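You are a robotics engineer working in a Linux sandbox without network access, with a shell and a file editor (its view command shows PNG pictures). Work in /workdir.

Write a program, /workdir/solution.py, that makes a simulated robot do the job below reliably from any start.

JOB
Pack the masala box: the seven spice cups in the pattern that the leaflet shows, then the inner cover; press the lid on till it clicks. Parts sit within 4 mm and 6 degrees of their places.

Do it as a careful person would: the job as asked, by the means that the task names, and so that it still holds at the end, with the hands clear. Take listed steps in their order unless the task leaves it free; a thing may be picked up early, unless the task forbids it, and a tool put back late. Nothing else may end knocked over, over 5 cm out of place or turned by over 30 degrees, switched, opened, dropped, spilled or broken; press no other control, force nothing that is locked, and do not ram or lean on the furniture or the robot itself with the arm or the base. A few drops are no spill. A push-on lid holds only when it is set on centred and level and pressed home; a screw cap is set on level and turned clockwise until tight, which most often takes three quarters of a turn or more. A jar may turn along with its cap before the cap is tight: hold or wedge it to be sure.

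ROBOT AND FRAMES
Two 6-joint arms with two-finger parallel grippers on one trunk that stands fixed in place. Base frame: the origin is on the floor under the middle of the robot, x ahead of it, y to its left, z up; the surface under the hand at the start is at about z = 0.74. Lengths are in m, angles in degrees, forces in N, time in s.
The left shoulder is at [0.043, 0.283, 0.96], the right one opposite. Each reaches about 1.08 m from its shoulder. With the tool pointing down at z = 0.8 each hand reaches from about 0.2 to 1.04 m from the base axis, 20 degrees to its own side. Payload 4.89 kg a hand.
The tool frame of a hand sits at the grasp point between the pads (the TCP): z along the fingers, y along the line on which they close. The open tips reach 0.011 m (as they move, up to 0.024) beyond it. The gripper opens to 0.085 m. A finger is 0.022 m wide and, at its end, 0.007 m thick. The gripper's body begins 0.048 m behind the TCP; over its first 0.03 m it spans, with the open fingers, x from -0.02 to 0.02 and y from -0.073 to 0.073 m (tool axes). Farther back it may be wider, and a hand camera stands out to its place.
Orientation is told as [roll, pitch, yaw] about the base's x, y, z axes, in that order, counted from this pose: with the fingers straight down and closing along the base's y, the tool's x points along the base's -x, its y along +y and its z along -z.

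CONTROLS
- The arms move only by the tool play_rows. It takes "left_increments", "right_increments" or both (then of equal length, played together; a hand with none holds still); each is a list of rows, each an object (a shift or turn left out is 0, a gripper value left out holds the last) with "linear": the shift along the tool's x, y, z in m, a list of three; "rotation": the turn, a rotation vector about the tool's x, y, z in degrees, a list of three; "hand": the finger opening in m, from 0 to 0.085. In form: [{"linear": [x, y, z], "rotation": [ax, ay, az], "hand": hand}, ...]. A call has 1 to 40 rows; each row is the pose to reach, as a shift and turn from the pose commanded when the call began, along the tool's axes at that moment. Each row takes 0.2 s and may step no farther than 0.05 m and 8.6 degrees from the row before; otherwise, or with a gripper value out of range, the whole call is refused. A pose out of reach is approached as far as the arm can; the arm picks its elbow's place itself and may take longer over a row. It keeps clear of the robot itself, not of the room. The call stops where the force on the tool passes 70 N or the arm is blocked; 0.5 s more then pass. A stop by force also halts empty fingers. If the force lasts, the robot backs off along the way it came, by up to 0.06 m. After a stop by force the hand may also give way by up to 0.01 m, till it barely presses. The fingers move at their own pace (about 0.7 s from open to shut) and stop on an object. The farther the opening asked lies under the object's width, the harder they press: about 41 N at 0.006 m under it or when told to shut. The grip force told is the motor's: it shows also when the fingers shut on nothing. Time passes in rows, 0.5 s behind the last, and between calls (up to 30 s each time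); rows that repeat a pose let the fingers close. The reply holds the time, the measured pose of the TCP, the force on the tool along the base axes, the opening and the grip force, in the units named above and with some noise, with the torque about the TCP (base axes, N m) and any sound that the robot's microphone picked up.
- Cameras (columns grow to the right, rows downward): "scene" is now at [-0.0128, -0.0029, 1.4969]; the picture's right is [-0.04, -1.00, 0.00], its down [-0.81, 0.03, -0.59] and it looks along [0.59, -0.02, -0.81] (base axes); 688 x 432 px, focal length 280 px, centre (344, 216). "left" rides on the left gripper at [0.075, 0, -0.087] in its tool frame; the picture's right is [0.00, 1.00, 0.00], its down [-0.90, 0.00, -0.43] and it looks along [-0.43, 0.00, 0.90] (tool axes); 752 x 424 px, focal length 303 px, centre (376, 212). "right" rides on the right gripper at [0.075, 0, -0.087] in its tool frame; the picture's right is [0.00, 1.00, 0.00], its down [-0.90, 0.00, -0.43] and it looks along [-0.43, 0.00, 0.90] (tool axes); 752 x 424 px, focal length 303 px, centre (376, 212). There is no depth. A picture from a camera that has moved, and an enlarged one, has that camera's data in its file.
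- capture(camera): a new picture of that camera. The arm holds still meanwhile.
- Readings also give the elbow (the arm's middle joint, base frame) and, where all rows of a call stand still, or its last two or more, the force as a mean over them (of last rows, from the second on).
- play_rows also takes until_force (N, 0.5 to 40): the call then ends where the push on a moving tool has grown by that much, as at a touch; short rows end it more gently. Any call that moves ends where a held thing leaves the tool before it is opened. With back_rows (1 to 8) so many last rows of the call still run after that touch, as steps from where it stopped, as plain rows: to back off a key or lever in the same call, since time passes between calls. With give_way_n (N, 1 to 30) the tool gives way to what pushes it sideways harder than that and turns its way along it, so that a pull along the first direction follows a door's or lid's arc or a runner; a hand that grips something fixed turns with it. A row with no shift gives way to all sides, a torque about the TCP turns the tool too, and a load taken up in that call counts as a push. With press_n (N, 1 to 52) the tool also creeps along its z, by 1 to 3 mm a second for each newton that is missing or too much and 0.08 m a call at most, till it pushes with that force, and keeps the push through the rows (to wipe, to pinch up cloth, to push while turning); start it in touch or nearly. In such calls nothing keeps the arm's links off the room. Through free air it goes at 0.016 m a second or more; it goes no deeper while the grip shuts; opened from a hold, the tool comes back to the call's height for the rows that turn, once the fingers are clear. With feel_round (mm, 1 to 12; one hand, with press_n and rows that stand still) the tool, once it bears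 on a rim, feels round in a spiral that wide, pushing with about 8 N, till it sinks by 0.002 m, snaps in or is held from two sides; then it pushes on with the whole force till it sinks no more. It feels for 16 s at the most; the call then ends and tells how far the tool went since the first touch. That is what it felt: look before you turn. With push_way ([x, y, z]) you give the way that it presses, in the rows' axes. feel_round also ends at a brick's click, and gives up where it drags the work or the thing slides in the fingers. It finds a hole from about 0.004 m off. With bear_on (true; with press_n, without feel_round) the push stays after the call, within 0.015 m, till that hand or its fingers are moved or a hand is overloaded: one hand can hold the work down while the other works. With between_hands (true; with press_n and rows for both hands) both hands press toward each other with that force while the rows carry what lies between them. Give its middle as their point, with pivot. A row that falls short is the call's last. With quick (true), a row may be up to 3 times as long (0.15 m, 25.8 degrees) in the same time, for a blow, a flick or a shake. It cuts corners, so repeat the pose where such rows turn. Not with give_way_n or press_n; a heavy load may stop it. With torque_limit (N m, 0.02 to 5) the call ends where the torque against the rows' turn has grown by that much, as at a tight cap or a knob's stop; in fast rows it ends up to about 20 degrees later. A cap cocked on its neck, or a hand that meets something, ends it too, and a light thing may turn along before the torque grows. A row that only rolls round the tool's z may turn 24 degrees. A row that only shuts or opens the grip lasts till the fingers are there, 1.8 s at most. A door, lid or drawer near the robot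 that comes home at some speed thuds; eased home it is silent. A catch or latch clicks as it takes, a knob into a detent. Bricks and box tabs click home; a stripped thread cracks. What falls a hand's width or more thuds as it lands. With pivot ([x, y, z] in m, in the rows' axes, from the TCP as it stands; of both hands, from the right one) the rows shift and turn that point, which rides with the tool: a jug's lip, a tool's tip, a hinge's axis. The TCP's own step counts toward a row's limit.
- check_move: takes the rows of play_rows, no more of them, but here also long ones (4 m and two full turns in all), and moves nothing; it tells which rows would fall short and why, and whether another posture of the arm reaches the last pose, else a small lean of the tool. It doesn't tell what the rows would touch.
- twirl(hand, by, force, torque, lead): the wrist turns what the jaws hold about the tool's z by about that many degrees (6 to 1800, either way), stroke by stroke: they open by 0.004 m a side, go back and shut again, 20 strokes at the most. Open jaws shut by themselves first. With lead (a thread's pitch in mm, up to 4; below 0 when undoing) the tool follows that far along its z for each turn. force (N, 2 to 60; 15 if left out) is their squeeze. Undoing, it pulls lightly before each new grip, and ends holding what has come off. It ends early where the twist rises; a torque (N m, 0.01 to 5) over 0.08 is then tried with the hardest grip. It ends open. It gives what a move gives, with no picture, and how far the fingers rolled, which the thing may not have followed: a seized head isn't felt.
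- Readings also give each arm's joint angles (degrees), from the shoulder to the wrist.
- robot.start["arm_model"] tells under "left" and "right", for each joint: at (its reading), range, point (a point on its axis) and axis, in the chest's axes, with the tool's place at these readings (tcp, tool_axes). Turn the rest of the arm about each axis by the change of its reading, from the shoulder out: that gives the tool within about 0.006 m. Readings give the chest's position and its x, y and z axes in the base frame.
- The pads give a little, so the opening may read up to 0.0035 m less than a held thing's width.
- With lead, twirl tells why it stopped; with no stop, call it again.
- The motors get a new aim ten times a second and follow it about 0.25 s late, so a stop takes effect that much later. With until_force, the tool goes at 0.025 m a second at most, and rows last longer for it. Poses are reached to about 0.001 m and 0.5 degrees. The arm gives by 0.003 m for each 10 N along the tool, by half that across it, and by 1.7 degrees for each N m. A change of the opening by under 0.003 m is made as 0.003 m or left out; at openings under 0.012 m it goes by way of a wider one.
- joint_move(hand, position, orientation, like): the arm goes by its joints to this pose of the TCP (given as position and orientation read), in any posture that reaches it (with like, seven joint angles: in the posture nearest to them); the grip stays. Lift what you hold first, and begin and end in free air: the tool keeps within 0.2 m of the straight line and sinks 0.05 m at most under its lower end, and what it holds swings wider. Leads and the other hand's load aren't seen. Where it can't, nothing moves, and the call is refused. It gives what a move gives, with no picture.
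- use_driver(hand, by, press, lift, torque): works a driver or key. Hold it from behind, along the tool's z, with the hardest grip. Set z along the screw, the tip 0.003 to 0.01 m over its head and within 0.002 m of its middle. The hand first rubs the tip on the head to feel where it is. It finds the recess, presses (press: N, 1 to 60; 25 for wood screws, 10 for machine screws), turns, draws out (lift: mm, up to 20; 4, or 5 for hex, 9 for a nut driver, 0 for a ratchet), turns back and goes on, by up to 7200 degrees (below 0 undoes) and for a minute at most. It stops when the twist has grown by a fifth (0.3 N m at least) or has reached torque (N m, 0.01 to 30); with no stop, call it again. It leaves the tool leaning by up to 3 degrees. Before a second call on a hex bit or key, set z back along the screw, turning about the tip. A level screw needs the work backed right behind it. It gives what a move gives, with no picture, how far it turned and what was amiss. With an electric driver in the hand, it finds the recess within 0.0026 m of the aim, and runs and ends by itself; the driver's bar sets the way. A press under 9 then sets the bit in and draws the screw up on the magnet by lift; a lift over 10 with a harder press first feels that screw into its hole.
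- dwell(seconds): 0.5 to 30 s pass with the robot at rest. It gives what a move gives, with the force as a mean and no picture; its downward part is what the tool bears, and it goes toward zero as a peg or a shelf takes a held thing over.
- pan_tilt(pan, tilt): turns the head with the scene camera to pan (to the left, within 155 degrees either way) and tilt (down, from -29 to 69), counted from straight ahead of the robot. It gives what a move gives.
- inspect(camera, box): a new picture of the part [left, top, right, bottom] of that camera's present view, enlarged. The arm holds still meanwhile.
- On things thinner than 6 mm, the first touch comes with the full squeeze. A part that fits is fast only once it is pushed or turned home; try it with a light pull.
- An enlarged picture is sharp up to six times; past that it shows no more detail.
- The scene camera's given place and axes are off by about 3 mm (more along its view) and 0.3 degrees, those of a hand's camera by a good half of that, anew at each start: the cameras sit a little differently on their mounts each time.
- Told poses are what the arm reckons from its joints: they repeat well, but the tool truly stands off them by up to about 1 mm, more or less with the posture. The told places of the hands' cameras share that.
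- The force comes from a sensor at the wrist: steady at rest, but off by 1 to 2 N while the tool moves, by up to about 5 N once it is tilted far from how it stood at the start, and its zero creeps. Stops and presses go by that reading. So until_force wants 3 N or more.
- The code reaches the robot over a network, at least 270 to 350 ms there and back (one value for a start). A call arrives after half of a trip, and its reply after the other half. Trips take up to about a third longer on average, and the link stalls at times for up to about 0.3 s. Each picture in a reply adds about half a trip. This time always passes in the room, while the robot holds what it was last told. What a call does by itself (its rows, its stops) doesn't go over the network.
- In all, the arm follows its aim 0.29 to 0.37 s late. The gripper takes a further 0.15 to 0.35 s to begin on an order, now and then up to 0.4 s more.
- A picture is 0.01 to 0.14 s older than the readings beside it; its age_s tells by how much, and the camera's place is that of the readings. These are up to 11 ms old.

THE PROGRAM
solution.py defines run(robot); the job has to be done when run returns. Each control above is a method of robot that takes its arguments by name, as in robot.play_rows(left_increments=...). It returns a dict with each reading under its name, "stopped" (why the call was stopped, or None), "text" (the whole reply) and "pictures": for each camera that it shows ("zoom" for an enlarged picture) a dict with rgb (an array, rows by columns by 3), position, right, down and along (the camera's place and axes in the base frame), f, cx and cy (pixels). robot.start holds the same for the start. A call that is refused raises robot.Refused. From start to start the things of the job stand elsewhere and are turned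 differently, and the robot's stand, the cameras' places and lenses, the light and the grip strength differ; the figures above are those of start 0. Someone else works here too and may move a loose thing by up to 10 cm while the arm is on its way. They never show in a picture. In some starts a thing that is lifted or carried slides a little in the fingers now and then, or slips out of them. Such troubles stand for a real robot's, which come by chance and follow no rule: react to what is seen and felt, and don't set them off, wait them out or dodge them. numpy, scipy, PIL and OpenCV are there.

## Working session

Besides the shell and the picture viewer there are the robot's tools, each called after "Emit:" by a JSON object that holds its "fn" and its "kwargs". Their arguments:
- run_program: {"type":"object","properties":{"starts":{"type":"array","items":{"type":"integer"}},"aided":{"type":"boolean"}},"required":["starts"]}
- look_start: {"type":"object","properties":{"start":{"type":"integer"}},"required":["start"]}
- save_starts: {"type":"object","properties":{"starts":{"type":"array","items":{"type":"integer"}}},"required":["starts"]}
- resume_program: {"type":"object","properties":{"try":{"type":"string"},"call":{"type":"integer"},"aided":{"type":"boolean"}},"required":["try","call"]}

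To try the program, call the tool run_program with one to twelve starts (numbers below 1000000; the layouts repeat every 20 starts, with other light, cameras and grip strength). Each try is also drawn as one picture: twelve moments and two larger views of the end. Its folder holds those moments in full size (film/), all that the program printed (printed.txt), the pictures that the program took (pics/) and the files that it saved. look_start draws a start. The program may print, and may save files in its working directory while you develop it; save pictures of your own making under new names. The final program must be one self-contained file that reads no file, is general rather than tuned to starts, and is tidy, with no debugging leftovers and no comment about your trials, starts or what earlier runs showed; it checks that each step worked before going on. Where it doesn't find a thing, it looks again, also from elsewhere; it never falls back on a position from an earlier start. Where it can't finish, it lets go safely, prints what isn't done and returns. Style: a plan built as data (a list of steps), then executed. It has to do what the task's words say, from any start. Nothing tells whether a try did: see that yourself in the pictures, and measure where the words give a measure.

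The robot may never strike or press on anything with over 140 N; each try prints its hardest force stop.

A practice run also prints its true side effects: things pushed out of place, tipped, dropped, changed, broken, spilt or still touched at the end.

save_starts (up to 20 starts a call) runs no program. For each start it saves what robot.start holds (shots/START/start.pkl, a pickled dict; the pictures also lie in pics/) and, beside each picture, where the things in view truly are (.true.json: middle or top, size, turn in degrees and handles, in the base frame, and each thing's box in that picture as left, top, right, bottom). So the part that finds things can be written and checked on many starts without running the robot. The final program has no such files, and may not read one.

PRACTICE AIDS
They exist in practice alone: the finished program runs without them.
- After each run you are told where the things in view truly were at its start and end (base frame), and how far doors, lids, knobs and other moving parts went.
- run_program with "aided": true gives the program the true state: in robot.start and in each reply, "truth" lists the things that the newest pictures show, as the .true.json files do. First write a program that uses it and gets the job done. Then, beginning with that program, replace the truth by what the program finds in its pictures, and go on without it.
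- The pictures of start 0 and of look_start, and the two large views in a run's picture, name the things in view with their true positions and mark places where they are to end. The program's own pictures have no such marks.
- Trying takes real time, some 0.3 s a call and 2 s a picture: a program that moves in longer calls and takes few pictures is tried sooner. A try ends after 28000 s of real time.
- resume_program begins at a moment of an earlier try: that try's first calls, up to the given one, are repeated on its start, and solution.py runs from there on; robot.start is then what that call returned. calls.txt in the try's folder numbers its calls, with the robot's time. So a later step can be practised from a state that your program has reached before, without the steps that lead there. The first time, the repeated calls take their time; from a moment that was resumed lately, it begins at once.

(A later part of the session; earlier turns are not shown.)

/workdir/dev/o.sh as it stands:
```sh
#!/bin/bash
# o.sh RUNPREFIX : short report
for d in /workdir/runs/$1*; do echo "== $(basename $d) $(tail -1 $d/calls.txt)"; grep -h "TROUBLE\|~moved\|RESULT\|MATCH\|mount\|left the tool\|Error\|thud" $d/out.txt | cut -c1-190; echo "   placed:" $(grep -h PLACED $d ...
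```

Emit:
{"fn": "run_program", "kwargs": {"starts": [1,4,9,10], "aided": true}}

```text
start 1: the program ran to its end; ended at 452 s after 199 calls; force stops 0; side effects: none; picture: runs/021_start1/film.png
truly, at the start (base frame, m): round masala box middle [0.73, -0.09, 0.764], turned -90.0 degrees; turmeric cup middle [0.57, -0.059, 0.758], turned -37.0 degrees; chilli powder cup middle [0.583, 0.047, 0.758], turned -80.0 degrees; mustard seed cup middle [0.629, -0.361, 0.758], turned 103.0 degrees; salt cup middle [0.813, 0.295, 0.758], turned 57.0 degrees; cardamom cup middle [0.673, -0.517, 0.758], turned 165.0 degrees; cumin cup middle [0.692, 0.303, 0.758], turned 160.0 degrees; coriander seed cup middle [0.898, -0.5, 0.758], turned -40.0 degrees; white-rimmed inner cover middle [0.788, -0.344, 0.749], turned -92.0 degrees; domed masala box lid middle [0.8, 0.132, 0.763], turned -90.0 degrees
truly, at the end (base frame, m): round masala box middle [0.73, -0.09, 0.764], turned -90.0 degrees; turmeric cup middle [0.729, -0.09, 0.762], turned -37.0 degrees; chilli powder cup middle [0.789, -0.09, 0.762], turned -79.0 degrees; mustard seed cup middle [0.759, -0.039, 0.762], turned 165.0 degrees; salt cup middle [0.7, -0.04, 0.762], turned -2.0 degrees; cardamom cup middle [0.672, -0.09, 0.762], turned 166.0 degrees; cumin cup middle [0.702, -0.141, 0.762], turned -140.0 degrees; coriander seed cup middle [0.758, -0.14, 0.762], turned -110.0 degrees; white-rimmed inner cover middle [0.73, -0.091, 0.789], turned -92.0 degrees; domed masala box lid middle [0.73, -0.09, 0.804], turned -90.0 degrees
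The box is packed and its lid has clicked home.

start 4: the program ran to its end; ended at 416 s after 185 calls; force stops 0; side effects: none; picture: runs/021_start4/film.png
truly, at the start (base frame, m): round masala box middle [0.786, -0.084, 0.764], turned -88.0 degrees; turmeric cup middle [0.635, -0.338, 0.758], turned -173.0 degrees; chilli powder cup middle [0.564, -0.014, 0.758], turned -16.0 degrees; mustard seed cup middle [0.603, -0.237, 0.758], turned -25.0 degrees; salt cup middle [0.597, 0.33, 0.758], turned 125.0 degrees; cardamom cup middle [0.828, -0.228, 0.758], turned -89.0 degrees; cumin cup middle [0.687, 0.066, 0.758], turned -69.0 degrees; coriander seed cup middle [0.768, -0.518, 0.758], turned -38.0 degrees; white-rimmed inner cover middle [0.933, -0.447, 0.749], turned 0.0 degrees; domed masala box lid middle [0.864, 0.134, 0.763], turned -89.0 degrees
truly, at the end (base frame, m): round masala box middle [0.787, -0.084, 0.764], turned -88.0 degrees; turmeric cup middle [0.788, -0.084, 0.762], turned -173.0 degrees; chilli powder cup middle [0.846, -0.083, 0.762], turned -15.0 degrees; mustard seed cup middle [0.816, -0.033, 0.762], turned 35.0 degrees; salt cup middle [0.758, -0.034, 0.762], turned 65.0 degrees; cardamom cup middle [0.729, -0.083, 0.762], turned -89.0 degrees; cumin cup middle [0.758, -0.134, 0.762], turned -9.0 degrees; coriander seed cup middle [0.816, -0.134, 0.762], turned -98.0 degrees; white-rimmed inner cover middle [0.787, -0.084, 0.789], turned 0.0 degrees; domed masala box lid middle [0.786, -0.084, 0.804], turned -88.0 degrees
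The box is packed and its lid has clicked home.

start 9: the program ran to its end; ended at 513 s after 244 calls; force stops 0; side effects: none; picture: runs/021_start9/film.png
truly, at the start (base frame, m): round masala box middle [0.73, 0.01, 0.764], turned -90.0 degrees; turmeric cup middle [0.594, -0.418, 0.758], turned -113.0 degrees; chilli powder cup middle [0.509, 0.087, 0.758], turned 152.0 degrees; mustard seed cup middle [0.598, -0.278, 0.758], turned 71.0 degrees; salt cup middle [0.636, 0.147, 0.758], turned -89.0 degrees; cardamom cup middle [0.555, -0.078, 0.758], turned -123.0 degrees; cumin cup middle [0.567, 0.278, 0.758], turned 172.0 degrees; coriander seed cup middle [0.849, -0.386, 0.758], turned 125.0 degrees; white-rimmed inner cover middle [0.807, -0.194, 0.749], turned -91.0 degrees; domed masala box lid middle [0.796, 0.239, 0.763], turned -7.0 degrees
truly, at the end (base frame, m): round masala box middle [0.73, 0.01, 0.764], turned -90.0 degrees; turmeric cup middle [0.73, 0.01, 0.762], turned -113.0 degrees; chilli powder cup middle [0.788, 0.01, 0.762], turned 152.0 degrees; mustard seed cup middle [0.759, 0.06, 0.762], turned 130.0 degrees; salt cup middle [0.7, 0.06, 0.762], turned -150.0 degrees; cardamom cup middle [0.672, 0.01, 0.762], turned -123.0 degrees; cumin cup middle [0.702, -0.041, 0.762], turned -132.0 degrees; coriander seed cup middle [0.759, -0.041, 0.762], turned 73.0 degrees; white-rimmed inner cover middle [0.731, 0.01, 0.789], turned -93.0 degrees; domed masala box lid middle [0.73, 0.01, 0.804], turned -9.0 degrees
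set cup no. 2 in its place: the cup no. 2 has been moved
lay the inner cover on the cups: the inner cover slipped out of the fingers
lay the inner cover on the cups: the inner cover slipped out of the fingers
set the lid on: the lid slipped out of the fingers
The box is packed and its lid has clicked home.

start 10: the program ran to its end; ended at 435 s after 198 calls; force stops 0; side effects: none; picture: runs/021_start10/film.png
truly, at the start (base frame, m): round masala box middle [0.824, 0.005, 0.764], turned -85.0 degrees; turmeric cup middle [0.618, -0.031, 0.758], turned 50.0 degrees; chilli powder cup middle [0.642, 0.164, 0.758], turned 107.0 degrees; mustard seed cup middle [0.827, -0.178, 0.758], turned -75.0 degrees; salt cup middle [0.618, 0.329, 0.758], turned -126.0 degrees; cardamom cup middle [0.523, -0.228, 0.758], turned 122.0 degrees; cumin cup middle [0.592, 0.057, 0.758], turned 168.0 degrees; coriander seed cup middle [0.524, -0.087, 0.758], turned 78.0 degrees; white-rimmed inner cover middle [0.896, -0.375, 0.749], turned 92.0 degrees; domed masala box lid middle [0.808, 0.25, 0.763], turned -88.0 degrees
truly, at the end (base frame, m): round masala box middle [0.785, -0.01, 0.764], turned -84.0 degrees; turmeric cup middle [0.786, -0.011, 0.762], turned 49.0 degrees; chilli powder cup middle [0.843, -0.011, 0.762], turned 106.0 degrees; mustard seed cup middle [0.814, 0.04, 0.762], turned -15.0 degrees; salt cup middle [0.755, 0.04, 0.762], turned 177.0 degrees; cardamom cup middle [0.727, -0.011, 0.762], turned 121.0 degrees; cumin cup middle [0.757, -0.061, 0.762], turned -132.0 degrees; coriander seed cup middle [0.815, -0.061, 0.762], turned 18.0 degrees; white-rimmed inner cover middle [0.785, -0.011, 0.789], turned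 92.0 degrees; domed masala box lid middle [0.785, -0.01, 0.804], turned -88.0 degrees
The box is packed and its lid has clicked home.
```

```bash
cd /workdir && dev/o.sh 021 | grep -v "placed\|mount\|MATCH"; grep -h "creep<pull\|creep<pick.*\[-\?[0-9.]*, -[1-9][0-9]*\.[0-9], " runs/021*/out.txt | cut -c1-200
```

```text
== 021_start1 199 451.6 s play_rows
   ~moved coriander seed cup [0.898, -0.5, 0.758] [0.83, -0.488, 0.758] -40.0 -50.0 0
RESULT chil 1.0/0 cori 1.0/0 cumi 1.3/0 card 0.0/0 salt 1.0/0 must 0.8/0 turm 1.0/0 whit 1.0/0 dome 0.0/0 [0.781, 0.827]
== 021_start10 198 434.5 s play_rows
   ~moved round masala box [0.824, 0.005, 0.764] [0.785, -0.01, 0.764] -85.0 -84.0 0
RESULT chil 1.0/0 cori 1.3/0 cumi 1.3/0 card 1.0/0 salt 1.0/0 must 0.2/0 turm 1.4/0 whit 1.0/0 dome 0.0/0 [0.781, 0.827]
== 021_start4 185 416.3 s play_rows
RESULT chil 1.4/0 cori 0.2/0 cumi 0.2/0 card 1.0/0 salt 0.2/0 must 0.8/0 turm 1.0/0 whit 0.0/0 dome 1.0/0 [0.781, 0.827]
== 021_start9 244 513.1 s play_rows
   ~moved coriander seed cup [0.849, -0.386, 0.758] [0.832, -0.381, 0.758] 125.0 133.0 0
   ~moved cumin cup [0.567, 0.278, 0.758] [0.637, 0.332, 0.758] 172.0 168.0 0
TROUBLE set cup no. 2 in its place the cup no. 2 has been moved
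   #181 390.1s move<pick<pack [0.8071, -0.1934, 0.8293] [0.1, 0.0, 0.0] F [-0.4, -0.1, 0.6] M [0.04, -0.05, 0.01] 0.0 ['stopped in row 5 (right hand): the held thing left the tool; the comma
TROUBLE lay the inner cover on the cups the inner cover slipped out of the fingers
   #191 408.3s move<pick<pack [0.8065, -0.1938, 0.8332] [0.1, 0.2, -0.1] F [0.0, -0.2, 0.5] M [0.06, -0.02, -0.03] 0.0 ['stopped in row 5 (right hand): the held thing left the tool; the comm
TROUBLE lay the inner cover on the cups the inner cover slipped out of the fingers
   #218 464.2s move<pick<pack<set_lid [0.796, 0.2386, 0.8508] [-0.1, 0.1, -0.1] F [0.0, -1.3, -0.9] M [0.19, 0.0, 0.0] 0.0 ['stopped in row 5 (left hand): the held thing left the tool; the c
TROUBLE set the lid on the lid slipped out of the fingers
RESULT chil 0.0/0 cori 0.8/0 cumi 1.3/0 card 0.0/0 salt 1.0/0 must 0.2/0 turm 0.0/0 whit 1.0/0 dome 0.0/0 [0.781, 0.827]
   #15 25.7s creep<pull<get_ready<gauge [0.8852, -0.4996, 0.7966] [-0.3, -13.1, -5.4] F [-0.2, 0.8, 0.3] M [-0.1, -0.02, -0.03] 0.0 []
   #16 34.3s creep<pull<get_ready<gauge [0.8114, -0.4864, 0.7968] [-0.3, -13.1, -5.4] F [0.5, 0.9, 0.1] M [-0.13, -0.01, -0.06] 0.0 []
   #17 35.9s creep<pull<get_ready<gauge [0.8166, -0.4873, 0.7962] [-0.3, -13.0, -5.4] F [-0.1, 1.0, -0.1] M [-0.16, -0.02, -0.05] 0.0 []
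   #15 25.9s creep<pull<get_ready<gauge [0.7596, -0.0198, 0.8085] [-0.3, 0.0, 0.0] F [0.1, -0.3, 0.3] M [0.03, 0.03, 0.01] 0.0 []
   #16 32.1s creep<pull<get_ready<gauge [0.7123, -0.036, 0.8091] [-0.3, 0.0, 0.0] F [1.2, 0.0, -0.2] M [0.09, 0.03, 0.01] 0.0 []
   #17 33.6s creep<pull<get_ready<gauge [0.7173, -0.0349, 0.8084] [-0.3, 0.1, 0.0] F [0.3, -1.1, 0.4] M [0.15, 0.03, 0.01] 0.0 []
   #125 275.4s creep<pick<pack [0.6417, 0.1635, 0.7944] [-0.3, 0.1, 0.2] F [0.1, -1.1, -0.3] M [0.17, 0.03, 0.02] 0.0223 []
   #160 352.4s creep<pick<pack [0.8911, -0.3749, 0.7709] [0.1, -13.4, 3.1] F [0.1, -0.2, -0.3] M [0.02, 0.0, -0.01] 0.0404 []
   #179 392.6s creep<pick<pack<set_lid [0.8091, 0.2492, 0.7901] [0.0, -0.2, -0.3] F [-0.3, -1.6, 0.3] M [0.23, -0.02, 0.02] 0.0499 []
   #149 334.0s creep<pick<pack [0.9241, -0.4466, 0.7713] [-0.3, -23.3, -1.6] F [-0.1, -0.6, -0.5] M [0.07, -0.05, 0.05] 0.04 []
   #15 25.9s creep<pull<get_ready<gauge [0.8425, -0.3844, 0.7952] [-0.2, -0.1, 0.2] F [0.0, -0.2, 0.5] M [0.07, -0.01, -0.01] 0.0 []
   #16 29.4s creep<pull<get_ready<gauge [0.8178, -0.3798, 0.7949] [-0.2, -0.1, 0.2] F [0.7, -0.5, 0.3] M [0.09, 0.04, -0.01] 0.0 []
   #17 31.0s creep<pull<get_ready<gauge [0.8229, -0.3808, 0.7944] [-0.2, -0.1, 0.2] F [0.2, -0.4, 0.5] M [0.05, 0.0, 0.0] 0.0 []
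   #105 225.7s creep<pick<pack [0.635, 0.1471, 0.7942] [-0.1, 0.0, -0.1] F [0.1, -1.1, 0.6] M [0.16, -0.02, 0.02] 0.0217 []
```

```bash
cd /workdir && cat dev/build.sh && wc -l dev/vision.py dev/main.py && cat dev/vision.py
```

```text
#!/bin/bash
# build.sh final | dev [hookfile]
cd /workdir
if [ "$1" = final ]; then cat dev/vision.py dev/main.py > solution.py
else cat dev/vision.py dev/main.py > solution.py; if [ -n "$2" ]; then sed "/^#HOOK/r $2" dev/spy.py >> solution.py; else cat dev/spy.py >> solution.py; fi; fi
python3 -m py_compile solution.py && wc -l solution.py
  430 dev/vision.py
  688 dev/main.py
 1118 total
"""Pack a masala box: seven spice cups as its leaflet shows, the inner cover, then the lid."""
import re
from dataclasses import dataclass, field

import cv2
import numpy as np
from scipy.optimize import least_squares, linear_sum_assignment
from scipy.spatial.transform import Rotation

# ---------------------------------------------------------------- the parts (m)

UP = np.array([0.0, 0.0, 1.0])
TABLE_Z = 0.74                      # roughly; each hand feels for the exact height
WORK_MIDDLE = np.array([0.67, 0.0, TABLE_Z])
WORK_SPAN = (0.45, 0.80)


@dataclass(frozen=True)
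class Shape:
    """A round part. Its pose is the middle of its foot and the direction of its axis."""
    radius: float
    height: float
    circles: tuple                  # (radius, height, width): a thin rim, or an edge if width is 0
    knob: tuple = None              # (radius, length)


CUP = Shape(0.028, 0.036, ((0.0269, 0.036, 0.0013),))
BOX = Shape(0.091, 0.049, ((0.0888, 0.049, 0.0014),))
COVER = Shape(0.087, 0.019, ((0.0865, 0.003, 0), (0.0796, 0.0033, 0)), (0.009, 0.016))
LID = Shape(0.095, 0.046, ((0.0937, 0.0104, 0), (0.0833, 0.015, 0)), (0.014, 0.018))
SPICE_LEVEL = 0.029                 # top of the spice over the cup's foot
BOX_FLOOR = 0.004
LID_SEAT = 0.040                    # the lid's foot over the box's foot once it is home
PITCH = 0.058                       # from the middle cup to the six round it
SHEET = (0.42, 0.30)


def unit(vector):
    return vector / np.linalg.norm(vector)


def heading(degrees):
    return np.array([np.cos(np.radians(degrees)), np.sin(np.radians(degrees))])


def apart(a, b):
    """Level distance between two places."""
    return float(np.linalg.norm(np.asarray(a)[:2] - np.asarray(b)[:2]))


def angle_between(a, b):
    return float(np.degrees(np.arccos(np.clip(np.dot(a, b), -1, 1))))


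def turn_onto(start, end):
    """The least rotation that takes one direction to another."""
    return Rotation.from_quat([*np.cross(start, end), 1 + np.dot(start, end)]).as_matrix()


def lowest_point(shape, foot, axis):
    return foot[2] - shape.radius * np.hypot(*axis[:2])


def plane_axes(normal):
    first = unit(np.cross([0.0, 1.0, 0.0], normal))
    return np.array([first, np.cross(normal, first)])


def ring_points(centre, radii, axis=UP, count=36):
    """Points on circles round an axis: count x len(radii) x 3."""
    outward = heading(np.arange(count) * 360 / count).T @ plane_axes(axis)
    return centre + outward[:, None] * np.asarray(radii)[None, :, None]


# ---------------------------------------------------------------- seeing

class View:
    """A picture with its camera. For a hand camera, it knows what the gripper hides."""

    def __init__(self, picture, tool=None, opening=0.0, mount=None):
        self.image = np.sqrt(np.asarray(picture["rgb"], np.float32) / 255)
        self.axes = np.array([picture["right"], picture["down"], picture["along"]], float)
        self.eye = np.array(picture["position"], float)
        self.focal = picture["f"]
        self.middle = np.array([picture["cx"], picture["cy"]], float)
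        self.tool, self.opening = tool, opening
        if mount is not None:
            self.eye += tool[1] @ mount

    def pixel(self, points):
        local = (np.asarray(points) - self.eye) @ self.axes.T
        return self.middle + self.focal * local[..., :2] / np.maximum(local[..., 2:], 1e-3)

    def ray(self, pixel):
        return np.append((np.asarray(pixel) - self.middle) / self.focal, 1) @ self.axes

    def colours(self, points):
        uv = (self.pixel(points) - 0.5).astype(np.float32)
        return cv2.remap(self.image, uv[..., 0], uv[..., 1], cv2.INTER_LINEAR,
                         borderMode=cv2.BORDER_REPLICATE)

    def sees(self, points):
        uv = self.pixel(points)
        seen = ((uv > 2) & (uv < np.array(self.image.shape[1::-1]) - 2)).all(-1)
        if self.tool is not None:
            place, axes = self.tool
            eye, local = (self.eye - place) @ axes, (points - place) @ axes
            for face in (0.014, 0.0, -0.014):
                share = (face - eye[0]) / np.minimum(local[..., 0] - eye[0], -1e-6)
                y = np.abs(eye[1] + share * (local[..., 1] - eye[1])) - self.opening / 2
                z = eye[2] + share * (local[..., 2] - eye[2])
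                finger = (z < 0.026) & (y > -0.005) & (y < 0.011 + np.maximum(0.012 - z, 0))
                seen &= ~((share < 1) & (finger | (z < -0.03)))
        return seen


def stitch(tiles):
    """One picture from enlarged pictures of equal scale, all from the same camera place."""
    cx, cy = (max(tile[key] for tile in tiles) for key in ("cx", "cy"))
    corners = [(round(cy - tile["cy"]), round(cx - tile["cx"])) for tile in tiles]
    rows, columns = tiles[0]["rgb"].shape[:2]
    canvas = np.zeros((*(np.max(corners, 0) + (rows, columns)), 3), np.uint8)
    for tile, (top, left) in zip(tiles, corners):
        canvas[top:top + rows, left:left + columns] = tile["rgb"]
    return {**tiles[0], "rgb": canvas, "cx": cx, "cy": cy}


@dataclass
class Fit:
    """Where a part was seen, and the share of its visible circles that the picture bears out."""
    foot: np.ndarray
    axis: np.ndarray
    support: float


def ring_score(flat, seen, radius):
    """For each pixel, the share of a circle round it (radius in pixels) that edges run along."""
    flat, seen = cv2.GaussianBlur(flat, (0, 0), 0.7), seen.astype(np.float32)
    gx, gy = (cv2.Sobel(flat, cv2.CV_32F, *order, scale=1 / 8) for order in ((0, 1), (1, 0)))
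    weight = seen / ((gx * gx + gy * gy).sum(-1) + 0.012 ** 2)
    span = np.arange(-round(radius) - 3, round(radius) + 4)
    u, v = np.meshgrid(span, span, indexing="ij")
    ring = np.exp(-(np.hypot(u, v) - radius) ** 2)
    ring, twice = ring / ring.sum(), 2 * np.arctan2(v, u)

    def round_ring(image, factor):
        return cv2.filter2D(image, -1, ring * factor, borderType=cv2.BORDER_CONSTANT)

    along = (round_ring((gx * gx - gy * gy).sum(-1) * weight, np.cos(twice))
             + round_ring((2 * gx * gy).sum(-1) * weight, np.sin(twice)))
    return along / np.maximum(round_ring(seen, 1), 0.7)


def circle_candidates(view, shape, foot, axis, span, count, least=0.2, cell=0.002):
    """The likeliest feet of a part within `span` of a guess, across its axis, with scores."""
    margin = shape.radius + 3 * cell
    u, v = np.meshgrid(*(np.arange(-half - margin, half + margin, cell) for half in span),
                       indexing="ij")
    feet = foot + np.dstack([u, v]) @ plane_axes(axis)
    score = np.zeros(u.shape, np.float32)
    for radius, height, _ in shape.circles:
        points = feet + height * axis
        score += ring_score(view.colours(points), view.sees(points), radius / cell)
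    score /= len(shape.circles)
    score[(np.abs(u) > span[0]) | (np.abs(v) > span[1])] = 0
    found = []
    while len(found) < count and score.max() > least:
        best = np.unravel_index(np.argmax(score), score.shape)
        found.append((feet[best], float(score[best])))
        score[np.hypot(u - u[best], v - v[best]) < 0.012] = 0
    return found


STRIP_STEP = 0.0002


def circle_response(view, foot, axis, circle, window):
    """How much each point near a circle looks like it: angles x radial offsets."""
    radius, height, width = circle
    blur = np.linalg.norm(foot - view.eye) / view.focal
    reach = max(3, round(max(width, 1.3 * blur if width else 0.8 * blur) / STRIP_STEP))
    half = round(window / STRIP_STEP) + reach + 3
    offsets = np.arange(-half, half + 1) * STRIP_STEP
    points = ring_points(foot + height * axis, radius + offsets, axis, 120)
    side = np.cross(axis, points[:, -1:] - points[:, :1]) * 0.0006 / np.ptp(offsets)
    strip = sum(view.colours(points + k * side) for k in (-1, 0, 1)) / 3
    strip = cv2.GaussianBlur(strip, (0, 0), sigmaX=1.2, sigmaY=0.01)
    inner, outer = np.roll(strip, reach, 1), np.roll(strip, -reach, 1)
    step = outer - inner
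    response = np.linalg.norm(step, axis=-1) / 2
    if width:       # a rim's colour is no blend of the colours on its two sides
        blend = np.clip(((strip - inner) * step).sum(-1) / ((step ** 2).sum(-1) + 1e-6), 0, 1)
        ridge = np.linalg.norm(strip - inner - blend[..., None] * step, axis=-1)
        response = ridge + 0.4 * response
    seen = view.sees(points[:, half])
    response[:, :reach] = response[:, -reach:] = response[~seen] = 0
    return offsets, points, response, seen


def best_shift(view, shape, foot, axis, search=0.004):
    """The shift across its axis, up to `search`, that lays a part's circles on the picture."""
    steps = np.arange(-search, search + 1e-6, 0.0004)
    shifts = np.dstack(np.meshgrid(steps, steps)).reshape(-1, 2) @ plane_axes(axis)
    total = 0
    for circle in shape.circles:
        offsets, points, response, _ = circle_response(view, foot, axis, circle, 1.5 * search)
        response = cv2.GaussianBlur(response / (response + 0.04), (0, 0), sigmaX=2, sigmaY=0.01)
        outward = (points[:, -1] - points[:, 0]) / np.ptp(offsets)
        column = np.round((shifts @ outward.T - offsets[0]) / STRIP_STEP).astype(int)
        total = total + response[np.arange(len(outward)), column].sum(1)
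    return shifts[np.argmax(total)]


def circle_marks(view, shape, foot, axis, window):
    """Rays to the points that look most like the circles, with weight, radius and height."""
    marks, visible = [], 0
    for circle in shape.circles:
        offsets, points, response, seen = circle_response(view, foot, axis, circle, window)
        near = np.exp(-0.5 * (offsets / window) ** 2) * (np.abs(offsets) <= window + 0.0003)
        rows = np.arange(len(response))[:, None]
        peak = np.argmax(response * near, 1)[:, None]
        around = np.clip(peak + np.arange(-3, 4), 0, len(offsets) - 1)
        top = response[rows, around]
        top = np.maximum(top - 0.6 * top.max(1, keepdims=True), 0) + 1e-9
        rays = (points[rows, around] * top[..., None]).sum(1) / top.sum(1)[:, None] - view.eye
        strength = response[rows, peak][:, 0]
        table = np.c_[rays, strength / (strength + 0.04), np.tile(circle[:2], (len(rays), 1))]
        marks.append(table[strength > 0.012])
        visible += seen.sum()
    return np.vstack(marks), max(visible, 40 * len(shape.circles))


def fit_part(view, shape, foot, axis=UP, freedom=2, windows=(0.002, 0.001)):
    """Refine a pose: 2 freedoms shift it level, 3 also up and down, 5 also tilt it."""
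    foot = foot + best_shift(view, shape, foot, axis)
    blur = max(1.0, np.linalg.norm(foot - view.eye) / view.focal / 0.0009)
    for window in blur * np.array(windows):
        marks, visible = circle_marks(view, shape, foot, axis, window)
        if len(marks) < 12:
            return Fit(foot, axis, 0.0)
        rays, weights, radii, heights = marks[:, :3], *marks[:, 3:].T

        def posed(change):
            change = np.pad(change, (0, 5 - freedom))
            return foot + change[:3], unit(axis + np.append(change[3:], 0) / shape.radius)

        def misses(change):
            place, direction = posed(change)
            centres = place + heights[:, None] * direction - view.eye
            hits = rays * ((centres @ direction) / (rays @ direction))[:, None]
            return np.linalg.norm(hits - centres, axis=1) - radii

        change = least_squares(lambda c: misses(c) * weights, np.zeros(freedom), loss="cauchy",
                               f_scale=window / 8, x_scale=0.001, max_nfev=25).x
        support = (np.abs(misses(change)) < 0.0004 * blur).sum() / visible
        foot, axis = posed(change)
    return Fit(foot, axis, float(support))


def leaning_axis(bearing, tilt):
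    sideways, upward = heading(tilt)[::-1]
    return np.append(sideways * heading(bearing), upward)


def leaning_poses(shape, middle):
    """The ways in which a disc may lean on the box, with its outer edge on the table."""
    return [(middle + np.append(distance * heading(bearing), shape.radius * heading(tilt)[1]),
             leaning_axis(bearing, tilt)) for bearing in range(0, 360, 20)
            for distance in (0.08, 0.12, 0.16) for tilt in (17, 22, 28)]


def find_disc(view, shape, guesses, span):
    """The cover's or the lid's pose near one of the guesses (foot, axis), or None."""
    fits = []
    for _ in range(3):
        candidates = [(score, place, axis) for foot, axis in guesses for place, score
                      in circle_candidates(view, shape, foot, axis, (span, span), 2)]
        candidates.sort(key=lambda candidate: -candidate[0])
        fits += [fit_part(view, shape, place, axis, 5, (0.006, 0.004, 0.003, 0.002, 0.001))
                 for _, place, axis in candidates[:6]]
        fits = [fit for fit in fits if lowest_point(shape, fit.foot, fit.axis) > TABLE_Z - 0.012]
        best = max(fits, key=lambda fit: fit.support, default=Fit(*guesses[0], 0.0))
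        if best.support > 0.8:
            break
        span = 0.012
        guesses = [(best.foot, turn_onto(UP, best.axis) @ leaning_axis(bearing, tilt))
                   for bearing in range(0, 360, 45) for tilt in (3, 7)]
    return best if best.support > 0.72 else None


def find_rim(view, shape, foot, axis, span, taken=(), at_fingers=False):
    """A cup's or the box's pose near a guess and away from the places `taken`, or None."""
    candidates = circle_candidates(view, shape, foot, axis, (span, span), 3 + 2 * len(taken))
    free = [(place, score) for place, score in candidates
            if all(apart(place, other) > 0.04 for other in taken)]
    best, merit = None, 0.9 if at_fingers else 1.1
    for place, score in free[:3]:
        fit = fit_part(view, shape, place, axis, 3 if at_fingers or shape is BOX else 2)
        if score + fit.support > merit and (at_fingers or abs(fit.foot[2] - foot[2]) < 0.008):
            best, merit = fit, score + fit.support
    return best


def find_at_fingers(view, shape, foot, axis):
    """A part that ought to be right at the fingers, or None."""
    if shape.knob:
        return find_disc(view, shape, [(foot, axis)], 0.008)
    return find_rim(view, shape, foot, axis, 0.008, at_fingers=True)


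def patch_colour(view, points, share=50):
    """Log colour of the visible points, or None if hardly any is visible."""
    seen = view.sees(points)
    if seen.sum() < 8:
        return None
    return 2 * np.log(np.percentile(view.colours(points)[seen], share, axis=0) + 0.1)


def table_colour(view, shape, foot):
    return patch_colour(view, ring_points(foot, shape.radius + np.array([0.03, 0.04, 0.05])))


def spice_colour(view, foot):
    """Of the lit grains rather than the shade between them."""
    grains = ring_points(foot + SPICE_LEVEL * UP, np.linspace(0.003, 0.017, 8))
    return patch_colour(view, grains, share=75)


# ---------------------------------------------------------------- the leaflet

def four_corners(contour):
    """Corners of a four-sided outline from its fitted sides: top left first, then clockwise."""
    rough = cv2.approxPolyDP(cv2.convexHull(contour), 0.04 * cv2.arcLength(contour, True), True)
    if len(rough) != 4:
        return None
    rough, outline = rough[:, 0].astype(float), contour[:, 0].astype(np.float32)
    spokes = rough - rough.mean(0)
    rough = rough[np.argsort(np.arctan2(spokes[:, 1], spokes[:, 0]))]
    sides = []
    for start, end in zip(rough, np.roll(rough, -1, 0)):
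        length, way = np.linalg.norm(end - start), unit(end - start)
        along, across = ((outline - start) @ np.array([way, [-way[1], way[0]]]).T / length).T
        points = outline[(along > 0.05) & (along < 0.95) & (np.abs(across) < 0.06)]
        if len(points) < 10:
            return None
        dx, dy, x, y = cv2.fitLine(points, cv2.DIST_L1, 0, 0.01, 0.01)[:, 0]
        sides.append(np.cross([x, y, 1], [x + dx, y + dy, 1]))
    corners = np.cross(np.roll(sides, 1, 0), sides)
    return corners[:, :2] / corners[:, 2:] + 0.5


def find_sheet(view):
    """The leaflet's corners in the room: a pale rectangle of its size that stands on the table."""
    pale = cv2.GaussianBlur(view.image.min(-1), (0, 0), 0.7)
    brush = np.ones((max(3, round(view.focal / 70)),) * 2, np.uint8)
    best, least = None, 0.12
    for level in np.arange(0.45, 0.95, 0.05):
        contours, _ = cv2.findContours((pale > level).astype(np.uint8), cv2.RETR_EXTERNAL,
                                       cv2.CHAIN_APPROX_NONE)
        for contour in contours:
            if cv2.contourArea(contour) < (0.15 * view.focal) ** 2:
                continue
            solid = cv2.drawContours(np.zeros(pale.shape, np.uint8), [contour], -1, 1, cv2.FILLED)
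            pieces, _ = cv2.findContours(cv2.morphologyEx(solid, cv2.MORPH_OPEN, brush),
                                         cv2.RETR_EXTERNAL, cv2.CHAIN_APPROX_NONE)
            corners = four_corners(max(pieces, key=cv2.contourArea)) if pieces else None
            if corners is None:
                continue
            rays = np.array([view.ray(corner) for corner in corners])
            depths = np.linalg.lstsq((rays[1:] * [[1], [-1], [1]]).T, rays[0], rcond=None)[0]
            sheet = rays * np.append(1, depths)[:, None]
            sheet = view.eye + sheet * SHEET[0] / np.linalg.norm(sheet[1] - sheet[0])
            across, down = sheet[1] - sheet[0], sheet[3] - sheet[0]
            misfit = (abs(np.linalg.norm(down) - SHEET[1]) + abs(across @ down) / SHEET[0]
                      + abs(across[2]) + abs(sheet[2:, 2].mean() - TABLE_Z))
            if misfit < least:
                best, least = sheet, misfit
    return best


def read_pattern(view, sheet):
    """The leaflet's last panel, the box from above, as a list of (bearing, colour).

    The top of the drawing is the far side of the box, bearing 0. The ring comes first, clockwise
    and ending with the top cup, as in the leaflet's list of parts. The middle cup has no bearing.
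    """
    cell = 0.0007
    right, down = sheet[1] - sheet[0], sheet[3] - sheet[0]
    u, v = np.meshgrid(np.arange(0.63, 1, cell / SHEET[0]), np.arange(0.5, 1, cell / SHEET[1]))
    panel = sheet[0] + u[..., None] * right + v[..., None] * down
    flat, seen = view.colours(panel), view.sees(panel)
    scores = {radius: ring_score(flat, seen, radius) for radius in range(45, 95)}
    best = max(score.max() for score in scores.values())
    outline = max(radius for radius, score in scores.items() if score.max() > 0.8 * best)
    if best < 0.5:
        return None
    middle = panel[np.unravel_index(np.argmax(scores[outline]), u.shape)]
    to_sheet = -np.array([down / SHEET[1], right / SHEET[0]]) * (outline - 1) * cell / LID.radius

    def disc(bearing, inner, outer):
        spots = ring_points(np.zeros(3), np.linspace(inner, outer, 5), count=18)[..., :2]
        return middle + (spots + (0 if bearing is None else PITCH * heading(bearing))) @ to_sheet

    def unevenness(top):
        discs = [view.colours(disc(top - 60 * k, 0.010, 0.024)) for k in range(6)]
        return np.mean([colours.std((0, 1)).mean() for colours in discs])

    top = 15 * round(min(range(-30, 30), key=unevenness) / 15)
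    if unevenness(top) > 0.6 * unevenness(top + 30):
        return None
    pattern = [(top - 60 * k, patch_colour(view, disc(top - 60 * k, 0.004, 0.018)))
               for k in range(1, 7)]
    pattern.append((None, patch_colour(view, disc(None, 0.018, 0.022))))
    return None if any(colour is None for _, colour in pattern) else pattern


def colour_gaps(first, second):
    """Gaps between two lists of log colours; brightness, which light changes, counts less."""
    gap = np.asarray(first)[:, None] - np.asarray(second)[None]
    bright = gap.mean(-1, keepdims=True)
    return ((gap - bright) ** 2).sum(-1) + 0.3 * bright[..., 0] ** 2


def match_to_print(printed, spices):
    """For each printed colour, the index of its spice. Print has its own cast and contrast."""
    def standard(colours):
        colours = np.array(colours) - np.mean(colours, 0)
        return colours / colours.std()

    return linear_sum_assignment(colour_gaps(standard(printed), standard(spices)))[1]
```

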